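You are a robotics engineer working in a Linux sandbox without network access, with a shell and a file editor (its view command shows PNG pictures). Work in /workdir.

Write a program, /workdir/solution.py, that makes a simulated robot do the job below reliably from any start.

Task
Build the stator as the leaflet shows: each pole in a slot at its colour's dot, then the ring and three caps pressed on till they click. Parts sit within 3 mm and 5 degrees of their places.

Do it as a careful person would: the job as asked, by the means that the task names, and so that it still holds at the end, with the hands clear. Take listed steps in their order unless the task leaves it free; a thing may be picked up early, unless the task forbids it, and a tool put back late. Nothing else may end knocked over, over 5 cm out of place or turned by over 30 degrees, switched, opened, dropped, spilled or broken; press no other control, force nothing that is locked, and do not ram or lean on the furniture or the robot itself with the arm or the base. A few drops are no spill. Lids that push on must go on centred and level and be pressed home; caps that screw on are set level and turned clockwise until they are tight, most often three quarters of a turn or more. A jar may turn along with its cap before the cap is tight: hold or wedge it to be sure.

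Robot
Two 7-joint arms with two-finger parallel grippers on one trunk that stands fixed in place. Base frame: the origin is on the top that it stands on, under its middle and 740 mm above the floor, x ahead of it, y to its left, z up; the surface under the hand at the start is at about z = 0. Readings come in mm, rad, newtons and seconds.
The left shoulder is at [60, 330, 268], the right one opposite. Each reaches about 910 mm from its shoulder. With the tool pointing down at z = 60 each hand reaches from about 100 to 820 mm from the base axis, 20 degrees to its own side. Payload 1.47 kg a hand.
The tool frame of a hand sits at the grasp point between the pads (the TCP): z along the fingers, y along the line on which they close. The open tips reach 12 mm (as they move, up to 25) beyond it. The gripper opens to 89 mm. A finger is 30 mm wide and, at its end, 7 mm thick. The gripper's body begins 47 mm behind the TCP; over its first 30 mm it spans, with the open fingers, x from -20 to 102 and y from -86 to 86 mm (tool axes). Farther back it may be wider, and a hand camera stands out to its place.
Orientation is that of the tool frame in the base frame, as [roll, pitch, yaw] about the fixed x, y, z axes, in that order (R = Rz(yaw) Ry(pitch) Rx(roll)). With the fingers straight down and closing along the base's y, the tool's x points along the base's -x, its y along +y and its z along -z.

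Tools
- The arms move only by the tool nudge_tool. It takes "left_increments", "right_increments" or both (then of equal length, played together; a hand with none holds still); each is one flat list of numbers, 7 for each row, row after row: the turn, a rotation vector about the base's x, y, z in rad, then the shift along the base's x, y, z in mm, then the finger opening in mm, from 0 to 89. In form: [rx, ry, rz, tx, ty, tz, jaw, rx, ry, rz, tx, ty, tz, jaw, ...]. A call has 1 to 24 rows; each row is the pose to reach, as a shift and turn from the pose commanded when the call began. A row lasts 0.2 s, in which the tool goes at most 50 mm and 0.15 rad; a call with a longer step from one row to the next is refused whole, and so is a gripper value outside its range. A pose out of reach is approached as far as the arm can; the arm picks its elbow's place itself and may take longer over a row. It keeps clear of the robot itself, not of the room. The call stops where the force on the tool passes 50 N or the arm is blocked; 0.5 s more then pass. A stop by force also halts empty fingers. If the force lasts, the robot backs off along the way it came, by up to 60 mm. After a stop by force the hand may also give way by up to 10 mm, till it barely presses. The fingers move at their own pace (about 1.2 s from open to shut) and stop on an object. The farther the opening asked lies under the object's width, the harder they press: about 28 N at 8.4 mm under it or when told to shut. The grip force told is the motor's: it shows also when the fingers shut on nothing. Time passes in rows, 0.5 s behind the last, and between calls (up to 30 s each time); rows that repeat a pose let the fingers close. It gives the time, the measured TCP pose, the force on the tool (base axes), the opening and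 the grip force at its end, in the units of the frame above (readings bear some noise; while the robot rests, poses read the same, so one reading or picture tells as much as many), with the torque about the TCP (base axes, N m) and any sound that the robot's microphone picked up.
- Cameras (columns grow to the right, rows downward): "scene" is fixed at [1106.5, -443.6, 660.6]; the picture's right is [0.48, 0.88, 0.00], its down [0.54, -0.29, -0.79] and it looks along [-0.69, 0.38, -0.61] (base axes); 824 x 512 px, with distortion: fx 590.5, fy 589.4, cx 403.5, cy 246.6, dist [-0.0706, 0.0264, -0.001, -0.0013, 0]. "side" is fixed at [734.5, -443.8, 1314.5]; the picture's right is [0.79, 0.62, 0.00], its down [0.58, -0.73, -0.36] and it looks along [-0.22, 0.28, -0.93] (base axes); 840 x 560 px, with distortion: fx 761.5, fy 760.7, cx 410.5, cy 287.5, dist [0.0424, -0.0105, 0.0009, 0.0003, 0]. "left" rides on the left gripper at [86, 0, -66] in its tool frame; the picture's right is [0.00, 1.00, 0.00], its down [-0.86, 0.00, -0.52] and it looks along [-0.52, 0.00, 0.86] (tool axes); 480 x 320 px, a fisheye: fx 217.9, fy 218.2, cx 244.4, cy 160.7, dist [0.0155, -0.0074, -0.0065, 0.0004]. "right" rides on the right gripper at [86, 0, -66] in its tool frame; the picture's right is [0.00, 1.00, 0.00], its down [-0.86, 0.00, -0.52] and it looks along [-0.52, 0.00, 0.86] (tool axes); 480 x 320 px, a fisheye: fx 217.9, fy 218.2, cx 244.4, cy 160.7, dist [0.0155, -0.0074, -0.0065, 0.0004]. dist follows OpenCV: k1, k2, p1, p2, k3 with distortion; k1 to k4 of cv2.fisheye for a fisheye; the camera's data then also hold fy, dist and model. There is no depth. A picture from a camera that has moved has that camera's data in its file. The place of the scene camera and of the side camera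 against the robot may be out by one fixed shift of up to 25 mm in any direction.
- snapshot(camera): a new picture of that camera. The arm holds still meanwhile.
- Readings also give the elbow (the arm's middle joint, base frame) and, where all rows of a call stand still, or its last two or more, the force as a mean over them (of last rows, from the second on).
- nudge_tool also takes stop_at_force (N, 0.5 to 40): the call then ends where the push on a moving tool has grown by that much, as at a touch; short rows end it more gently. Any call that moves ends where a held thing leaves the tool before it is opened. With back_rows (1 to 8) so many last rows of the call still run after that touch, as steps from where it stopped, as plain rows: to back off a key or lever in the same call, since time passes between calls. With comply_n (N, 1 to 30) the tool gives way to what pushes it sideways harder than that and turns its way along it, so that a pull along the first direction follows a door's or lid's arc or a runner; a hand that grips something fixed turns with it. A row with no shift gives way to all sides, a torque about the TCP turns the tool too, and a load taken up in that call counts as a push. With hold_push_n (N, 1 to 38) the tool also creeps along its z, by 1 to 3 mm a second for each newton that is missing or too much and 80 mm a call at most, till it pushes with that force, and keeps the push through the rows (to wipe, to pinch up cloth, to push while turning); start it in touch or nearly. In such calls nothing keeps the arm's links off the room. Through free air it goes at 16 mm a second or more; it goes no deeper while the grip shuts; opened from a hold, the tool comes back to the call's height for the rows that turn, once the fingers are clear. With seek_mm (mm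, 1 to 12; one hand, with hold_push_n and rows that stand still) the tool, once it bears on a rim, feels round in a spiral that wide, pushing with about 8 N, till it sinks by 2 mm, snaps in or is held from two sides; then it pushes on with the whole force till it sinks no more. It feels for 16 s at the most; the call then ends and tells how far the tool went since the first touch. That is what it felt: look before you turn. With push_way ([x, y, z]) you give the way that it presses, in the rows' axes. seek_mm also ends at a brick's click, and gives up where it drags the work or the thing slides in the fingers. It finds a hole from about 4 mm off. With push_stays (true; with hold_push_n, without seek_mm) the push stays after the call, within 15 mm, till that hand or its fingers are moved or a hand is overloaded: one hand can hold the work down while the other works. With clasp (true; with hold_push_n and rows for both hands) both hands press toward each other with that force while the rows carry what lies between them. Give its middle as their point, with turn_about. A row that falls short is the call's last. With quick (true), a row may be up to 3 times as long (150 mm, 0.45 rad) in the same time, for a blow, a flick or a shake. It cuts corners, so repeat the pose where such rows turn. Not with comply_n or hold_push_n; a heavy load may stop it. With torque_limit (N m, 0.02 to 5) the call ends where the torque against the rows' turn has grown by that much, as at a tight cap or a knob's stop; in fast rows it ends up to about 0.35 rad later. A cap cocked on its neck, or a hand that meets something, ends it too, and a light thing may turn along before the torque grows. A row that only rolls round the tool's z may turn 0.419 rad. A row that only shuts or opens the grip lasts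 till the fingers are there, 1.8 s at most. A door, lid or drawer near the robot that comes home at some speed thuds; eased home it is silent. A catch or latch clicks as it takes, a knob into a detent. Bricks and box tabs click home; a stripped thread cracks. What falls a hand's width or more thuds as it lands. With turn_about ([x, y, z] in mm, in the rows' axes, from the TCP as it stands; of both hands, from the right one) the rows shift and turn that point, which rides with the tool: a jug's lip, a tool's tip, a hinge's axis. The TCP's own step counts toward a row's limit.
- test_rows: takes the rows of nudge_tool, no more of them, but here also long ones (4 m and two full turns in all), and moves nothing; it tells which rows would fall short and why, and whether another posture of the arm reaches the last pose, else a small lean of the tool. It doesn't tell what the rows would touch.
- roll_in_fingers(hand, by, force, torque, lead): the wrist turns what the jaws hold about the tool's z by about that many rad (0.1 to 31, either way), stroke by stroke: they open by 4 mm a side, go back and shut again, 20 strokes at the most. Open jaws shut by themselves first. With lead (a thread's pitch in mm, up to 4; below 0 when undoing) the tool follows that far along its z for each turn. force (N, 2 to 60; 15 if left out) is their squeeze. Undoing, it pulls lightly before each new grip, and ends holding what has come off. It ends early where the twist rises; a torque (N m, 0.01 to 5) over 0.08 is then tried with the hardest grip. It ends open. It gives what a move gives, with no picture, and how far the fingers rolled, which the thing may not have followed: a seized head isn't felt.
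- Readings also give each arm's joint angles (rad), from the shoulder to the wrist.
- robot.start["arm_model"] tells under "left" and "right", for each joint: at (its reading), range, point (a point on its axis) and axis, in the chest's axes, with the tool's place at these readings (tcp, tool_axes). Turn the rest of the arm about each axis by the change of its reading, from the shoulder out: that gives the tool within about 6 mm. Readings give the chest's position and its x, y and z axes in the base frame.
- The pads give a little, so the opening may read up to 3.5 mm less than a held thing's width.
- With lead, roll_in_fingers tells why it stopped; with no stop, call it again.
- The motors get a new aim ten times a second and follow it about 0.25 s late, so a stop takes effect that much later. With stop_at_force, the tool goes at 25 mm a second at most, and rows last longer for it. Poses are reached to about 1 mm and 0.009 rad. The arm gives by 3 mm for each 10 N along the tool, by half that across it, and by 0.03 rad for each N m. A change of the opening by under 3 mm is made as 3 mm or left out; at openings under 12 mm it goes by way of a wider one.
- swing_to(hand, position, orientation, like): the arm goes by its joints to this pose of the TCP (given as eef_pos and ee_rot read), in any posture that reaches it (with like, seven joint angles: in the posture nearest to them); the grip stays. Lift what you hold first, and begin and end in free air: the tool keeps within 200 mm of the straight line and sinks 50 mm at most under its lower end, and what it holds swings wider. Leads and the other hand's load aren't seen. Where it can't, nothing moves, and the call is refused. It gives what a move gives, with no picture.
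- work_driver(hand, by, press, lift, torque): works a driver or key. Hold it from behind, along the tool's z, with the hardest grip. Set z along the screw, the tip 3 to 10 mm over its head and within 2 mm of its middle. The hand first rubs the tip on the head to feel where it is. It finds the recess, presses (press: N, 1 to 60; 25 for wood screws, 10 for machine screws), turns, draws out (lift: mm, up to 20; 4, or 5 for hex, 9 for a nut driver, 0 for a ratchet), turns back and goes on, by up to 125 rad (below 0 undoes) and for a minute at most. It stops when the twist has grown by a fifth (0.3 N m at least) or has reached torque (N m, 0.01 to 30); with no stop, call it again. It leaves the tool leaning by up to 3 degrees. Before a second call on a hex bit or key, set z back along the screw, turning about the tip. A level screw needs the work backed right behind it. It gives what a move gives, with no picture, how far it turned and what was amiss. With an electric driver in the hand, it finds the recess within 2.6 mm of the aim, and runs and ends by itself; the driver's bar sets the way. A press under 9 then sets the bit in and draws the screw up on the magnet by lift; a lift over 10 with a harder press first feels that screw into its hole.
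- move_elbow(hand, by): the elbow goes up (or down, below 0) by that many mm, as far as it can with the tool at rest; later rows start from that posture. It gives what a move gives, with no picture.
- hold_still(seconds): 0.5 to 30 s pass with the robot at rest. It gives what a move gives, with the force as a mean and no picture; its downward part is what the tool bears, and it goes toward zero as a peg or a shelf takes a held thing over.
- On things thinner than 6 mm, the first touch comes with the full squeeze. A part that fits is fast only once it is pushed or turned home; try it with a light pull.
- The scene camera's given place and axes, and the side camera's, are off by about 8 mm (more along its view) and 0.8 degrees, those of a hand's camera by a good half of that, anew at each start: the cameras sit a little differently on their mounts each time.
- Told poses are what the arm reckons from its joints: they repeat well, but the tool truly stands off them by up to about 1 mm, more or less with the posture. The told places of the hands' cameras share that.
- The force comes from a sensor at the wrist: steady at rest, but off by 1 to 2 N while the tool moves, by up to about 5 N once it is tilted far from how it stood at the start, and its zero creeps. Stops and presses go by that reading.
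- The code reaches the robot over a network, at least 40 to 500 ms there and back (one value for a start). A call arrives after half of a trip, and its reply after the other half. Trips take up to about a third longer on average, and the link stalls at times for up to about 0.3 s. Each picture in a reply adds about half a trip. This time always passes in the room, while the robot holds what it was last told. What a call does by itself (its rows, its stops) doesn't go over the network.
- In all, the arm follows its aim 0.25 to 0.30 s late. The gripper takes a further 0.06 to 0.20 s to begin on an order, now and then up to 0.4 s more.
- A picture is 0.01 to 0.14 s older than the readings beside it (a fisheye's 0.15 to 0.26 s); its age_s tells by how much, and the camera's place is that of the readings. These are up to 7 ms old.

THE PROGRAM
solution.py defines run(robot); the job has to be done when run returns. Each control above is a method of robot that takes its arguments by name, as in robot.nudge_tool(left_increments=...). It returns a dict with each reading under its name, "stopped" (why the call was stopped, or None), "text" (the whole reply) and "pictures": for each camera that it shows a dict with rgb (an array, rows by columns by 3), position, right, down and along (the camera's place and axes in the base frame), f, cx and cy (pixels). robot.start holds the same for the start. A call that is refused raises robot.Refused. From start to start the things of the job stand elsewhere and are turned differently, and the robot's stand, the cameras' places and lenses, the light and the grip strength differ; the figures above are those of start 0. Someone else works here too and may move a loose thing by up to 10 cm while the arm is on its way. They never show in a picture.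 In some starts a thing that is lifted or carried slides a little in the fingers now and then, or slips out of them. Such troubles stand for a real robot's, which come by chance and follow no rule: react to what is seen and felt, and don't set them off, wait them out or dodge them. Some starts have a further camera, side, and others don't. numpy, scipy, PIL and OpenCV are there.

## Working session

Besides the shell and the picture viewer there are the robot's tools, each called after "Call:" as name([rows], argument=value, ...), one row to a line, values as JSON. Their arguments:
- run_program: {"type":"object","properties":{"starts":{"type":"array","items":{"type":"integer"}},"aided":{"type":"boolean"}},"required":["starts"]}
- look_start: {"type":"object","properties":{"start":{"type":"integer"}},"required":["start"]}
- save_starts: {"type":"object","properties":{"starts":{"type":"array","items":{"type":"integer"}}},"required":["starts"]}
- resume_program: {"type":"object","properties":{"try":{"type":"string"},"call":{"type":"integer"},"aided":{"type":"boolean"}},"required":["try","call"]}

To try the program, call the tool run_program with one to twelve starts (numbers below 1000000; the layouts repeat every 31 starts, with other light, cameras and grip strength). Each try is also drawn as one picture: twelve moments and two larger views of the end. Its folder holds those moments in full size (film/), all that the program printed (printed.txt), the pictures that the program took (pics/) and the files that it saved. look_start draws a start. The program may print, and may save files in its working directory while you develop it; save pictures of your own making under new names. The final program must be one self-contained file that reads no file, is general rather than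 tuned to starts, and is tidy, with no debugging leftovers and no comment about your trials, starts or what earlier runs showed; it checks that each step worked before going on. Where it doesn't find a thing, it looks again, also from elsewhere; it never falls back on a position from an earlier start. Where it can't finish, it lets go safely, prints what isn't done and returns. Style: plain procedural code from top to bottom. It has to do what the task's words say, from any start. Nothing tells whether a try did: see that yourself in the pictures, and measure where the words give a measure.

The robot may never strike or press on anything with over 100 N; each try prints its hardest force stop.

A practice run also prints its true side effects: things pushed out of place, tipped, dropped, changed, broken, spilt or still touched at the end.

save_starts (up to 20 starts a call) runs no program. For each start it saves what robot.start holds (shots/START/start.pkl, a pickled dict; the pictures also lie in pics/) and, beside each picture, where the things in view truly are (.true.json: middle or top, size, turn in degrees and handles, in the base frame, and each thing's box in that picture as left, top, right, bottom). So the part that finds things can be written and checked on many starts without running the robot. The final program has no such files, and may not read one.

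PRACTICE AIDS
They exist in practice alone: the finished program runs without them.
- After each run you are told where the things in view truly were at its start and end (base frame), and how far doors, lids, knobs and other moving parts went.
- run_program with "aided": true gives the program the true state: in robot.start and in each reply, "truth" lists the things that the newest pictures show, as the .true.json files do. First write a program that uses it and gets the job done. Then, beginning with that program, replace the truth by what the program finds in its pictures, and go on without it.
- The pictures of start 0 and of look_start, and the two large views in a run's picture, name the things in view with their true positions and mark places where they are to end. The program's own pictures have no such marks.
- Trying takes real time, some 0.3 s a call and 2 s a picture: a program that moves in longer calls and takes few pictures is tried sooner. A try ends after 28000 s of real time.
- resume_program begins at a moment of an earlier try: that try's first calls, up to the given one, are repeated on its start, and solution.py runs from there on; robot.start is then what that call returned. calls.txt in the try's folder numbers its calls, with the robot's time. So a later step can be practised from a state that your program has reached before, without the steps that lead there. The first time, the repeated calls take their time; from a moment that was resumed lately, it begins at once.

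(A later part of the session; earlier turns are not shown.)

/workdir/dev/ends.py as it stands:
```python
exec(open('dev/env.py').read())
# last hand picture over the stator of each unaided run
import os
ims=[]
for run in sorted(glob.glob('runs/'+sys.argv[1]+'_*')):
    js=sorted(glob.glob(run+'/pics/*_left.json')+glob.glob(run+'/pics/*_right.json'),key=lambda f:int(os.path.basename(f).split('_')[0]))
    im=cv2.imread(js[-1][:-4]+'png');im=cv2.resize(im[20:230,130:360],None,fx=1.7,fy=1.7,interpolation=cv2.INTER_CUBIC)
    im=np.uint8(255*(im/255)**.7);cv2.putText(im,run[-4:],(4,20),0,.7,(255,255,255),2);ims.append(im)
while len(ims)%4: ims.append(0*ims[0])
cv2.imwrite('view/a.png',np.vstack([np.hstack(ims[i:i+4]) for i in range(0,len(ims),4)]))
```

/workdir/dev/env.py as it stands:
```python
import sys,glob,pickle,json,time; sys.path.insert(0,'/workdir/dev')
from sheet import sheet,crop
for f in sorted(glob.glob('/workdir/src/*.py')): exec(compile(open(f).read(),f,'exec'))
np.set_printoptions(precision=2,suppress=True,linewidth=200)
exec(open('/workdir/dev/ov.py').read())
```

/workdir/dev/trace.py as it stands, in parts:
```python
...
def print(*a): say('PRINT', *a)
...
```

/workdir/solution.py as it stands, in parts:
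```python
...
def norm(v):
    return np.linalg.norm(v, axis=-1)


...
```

```bash
cd /workdir; md5sum solution.py runs/046_start1068/solution.py; grep -c "left the tool" runs/046_start*/printed.txt; cat > dev/chk46.py <<'E'
import numpy as np
# carrier; red x3; yellow x3; blue x3; ring; caps (true end places as reported)
D={1057:[(367,205,64),(405,187,-26),(332,181,-145),(364,248,94),(338,235,133),(356,165,-106),(407,215,14),(384,167,-65),(391,240,55),(325,210,174),(367,205,67),(369,186),(382,217),(349,213)],
1058:[(383,-168,-43),(354,-199,-133),(425,-177,-12),(371,-128,107),(381,-209,-92),(420,-149,26),(348,-145,147),(342,-173,-173),(400,-129,67),(408,-201,-53),(383,-168,-43),(396,-154),(365,-163),(389,-186)],
1059:[(280,306,-88),(239,305,-178),(303,271,-58),(300,343,62),(319,293,-18),(249,278,-138),(271,347,103),(246,332,142),(274,265,-98),(318,322,22),(280,306,-89),(271,289),(270,322),(299,307)],
1060:[(216,-40,72),(207,1,103),(256,-53,-18),(185,-68,-139),(183,-14,143),(210,-81,-98),(255,-25,20),(238,-76,-58),(235,-4,62),(174,-42,-178),(216,-40,72),(230,-27),(220,-59),(198,-34)],
1061:[(559,-15,-2),(597,4,28),(557,-58,-93),(523,7,148),(518,-21,-172),(575,23,68),(584,-48,-52),(531,-47,-132),(600,-24,-12),(546,25,108),(559,-15,-2),(575,-26),(542,-24),(560,4)],
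1062:[(454,46,119),(491,67,29),(454,4,-89),(418,67,149),(470,85,68),(413,39,-171),(481,14,-51),(441,85,109),(496,38,-11),(428,14,-131),(454,46,120),(471,36),(454,65),(438,36)],
1063:[(415,-120,92),(396,-157,-117),(393,-85,121),(457,-118,3),(446,-92,42),(375,-108,163),(424,-161,-77),(420,-78,82),(376,-135,-158),(448,-146,-37),(415,-120,92),(425,-136),(423,-103),(396,-121)],
1064:[(360,-265,-62),(362,-223,89),(396,-287,-30),(323,-285,-152),(402,-259,9),(344,-304,-112),(334,-232,128),(319,-257,169),(388,-234,49),(373,-306,-72),(360,-265,-64),(344,-255),(359,-284),(377,-257)],
1065:[(373,303,154),(392,341,63),(397,268,-56),(332,300,-177),(343,274,-136),(414,291,-17),(364,343,103),(411,319,24),(368,262,-97),(340,327,144),(373,303,154),(392,304),(365,286),(363,318)],
1066:[(363,-256,-129),(357,-298,-99),(403,-240,21),(331,-230,141),(385,-292,-59),(384,-219,60),(321,-256,-179),(355,-215,102),(403,-269,-18),(332,-283,-139),(363,-256,-130),(366,-237),(345,-262),(378,-268)],
1067:[(459,-39,-6),(426,-14,144),(455,-80,-95),(498,-22,23),(483,-74,-56),(417,-42,-175),(478,-2,64),(499,-50,-16),(430,-67,-136),(449,1,104),(459,-39,-5),(442,-47),(475,-50),(461,-20)],
1068:[(261,224,4),(223,243,154),(264,183,-86),(295,247,33),(220,215,-167),(273,265,74),(289,194,-46),(244,262,114),(236,191,-126),(302,220,-6),(261,224,3),(278,216),(260,243),(245,214)]}
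h=lambda a:np.array([np.cos(np.radians(a)),np.sin(np.radians(a))])
for s,v in D.items():
    c,y=np.array(v[0][:2]),v[0][2];mm=[];dg=[]
    for k,p in enumerate(v[1:10]):
        e=(p[2]-y-30-40*(k//3)+60)%120-60;dg.append(abs(e));mm.append(np.linalg.norm(p[:2]-c-41.9*h(p[2]-e)))
    dg.append(abs(v[10][2]-y));mm.append(np.linalg.norm(v[10][:2]-c))
    mm+=[min(np.linalg.norm(p-c-19.1*h(y+a)) for a in (90,210,330)) for p in v[11:]]
    print(s,round(max(mm),1),'mm',max(dg),'deg')
E
python dev/chk46.py; timeout 60 python dev/ends.py 046; cat dev/ends.py | tail -2
```

```text
b296c989c1193422df1919841151cf01  solution.py
b296c989c1193422df1919841151cf01  runs/046_start1068/solution.py
runs/046_start1057/printed.txt:0
runs/046_start1058/printed.txt:0
runs/046_start1059/printed.txt:3
runs/046_start1060/printed.txt:6
runs/046_start1061/printed.txt:5
runs/046_start1062/printed.txt:2
runs/046_start1063/printed.txt:0
runs/046_start1064/printed.txt:0
runs/046_start1065/printed.txt:0
runs/046_start1066/printed.txt:2
runs/046_start1067/printed.txt:0
runs/046_start1068/printed.txt:4
1057 1.6 mm 3 deg
1058 1.2 mm 1 deg
1059 1.0 mm 1 deg
1060 1.2 mm 2 deg
1061 1.2 mm 1 deg
1062 1.5 mm 2 deg
1063 1.0 mm 1 deg
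1064 1.2 mm 2 deg
1065 1.3 mm 1 deg
1066 1.3 mm 1 deg
1067 1.6 mm 1 deg
1068 1.2 mm 1 deg
while len(ims)%4: ims.append(0*ims[0])
cv2.imwrite('view/a.png',np.vstack([np.hstack(ims[i:i+4]) for i in range(0,len(ims),4)]))
```

View /workdir/view/a.png

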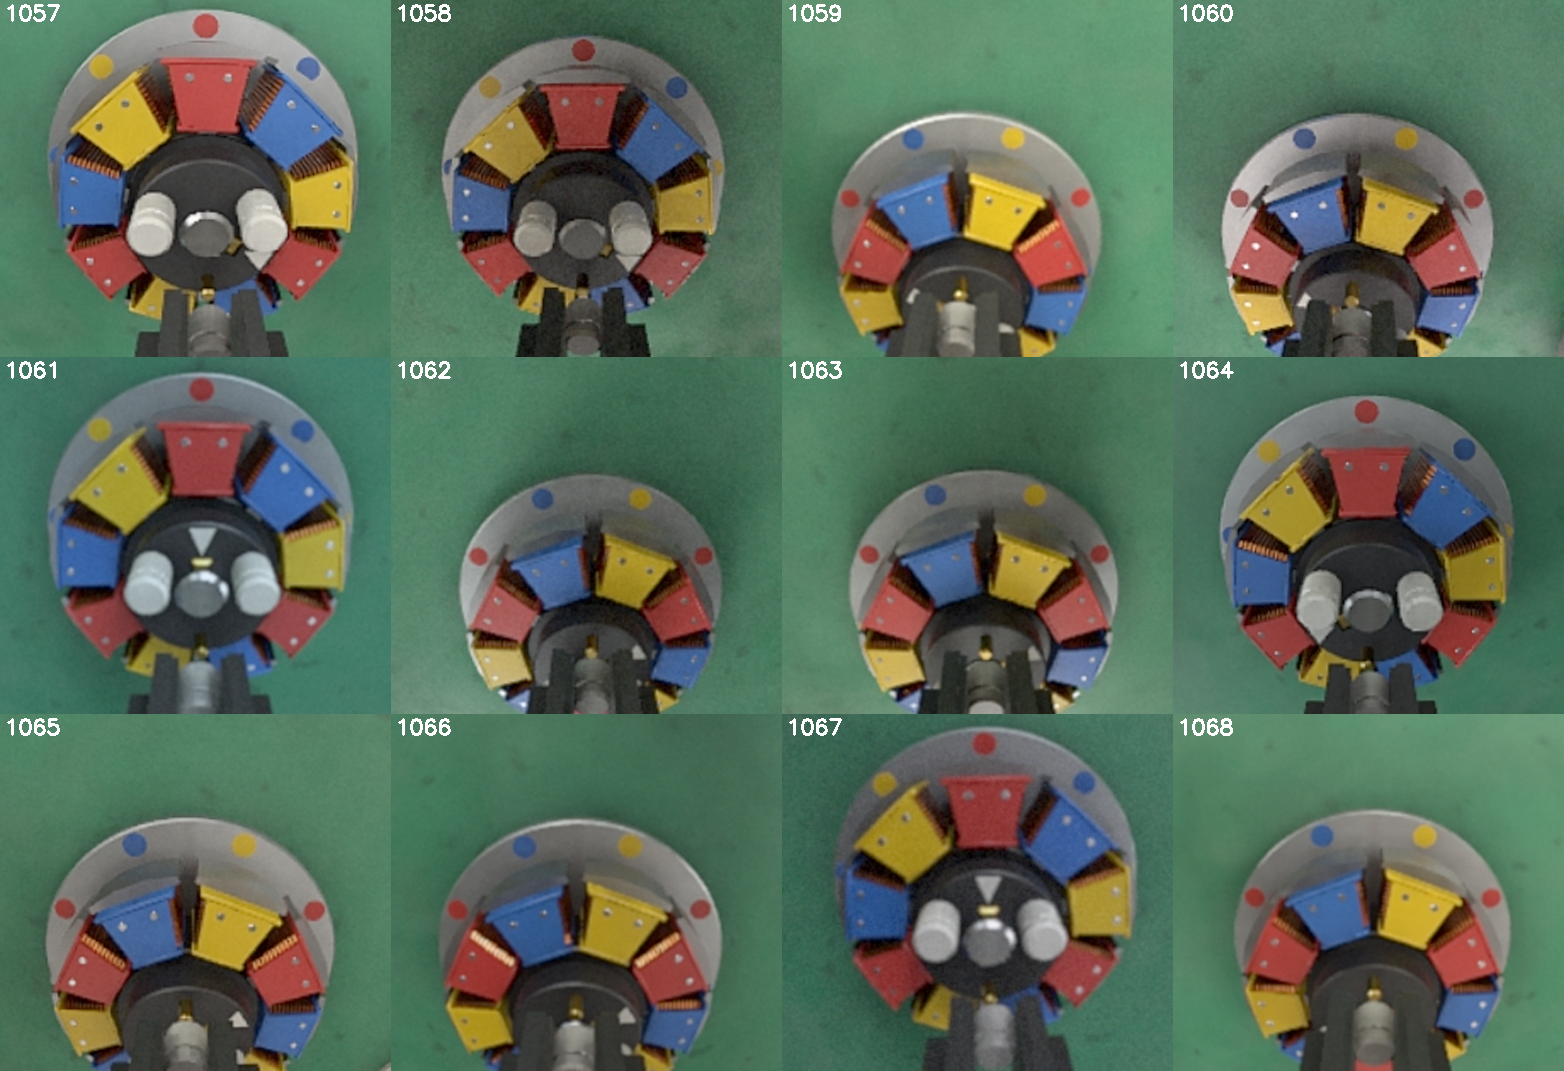

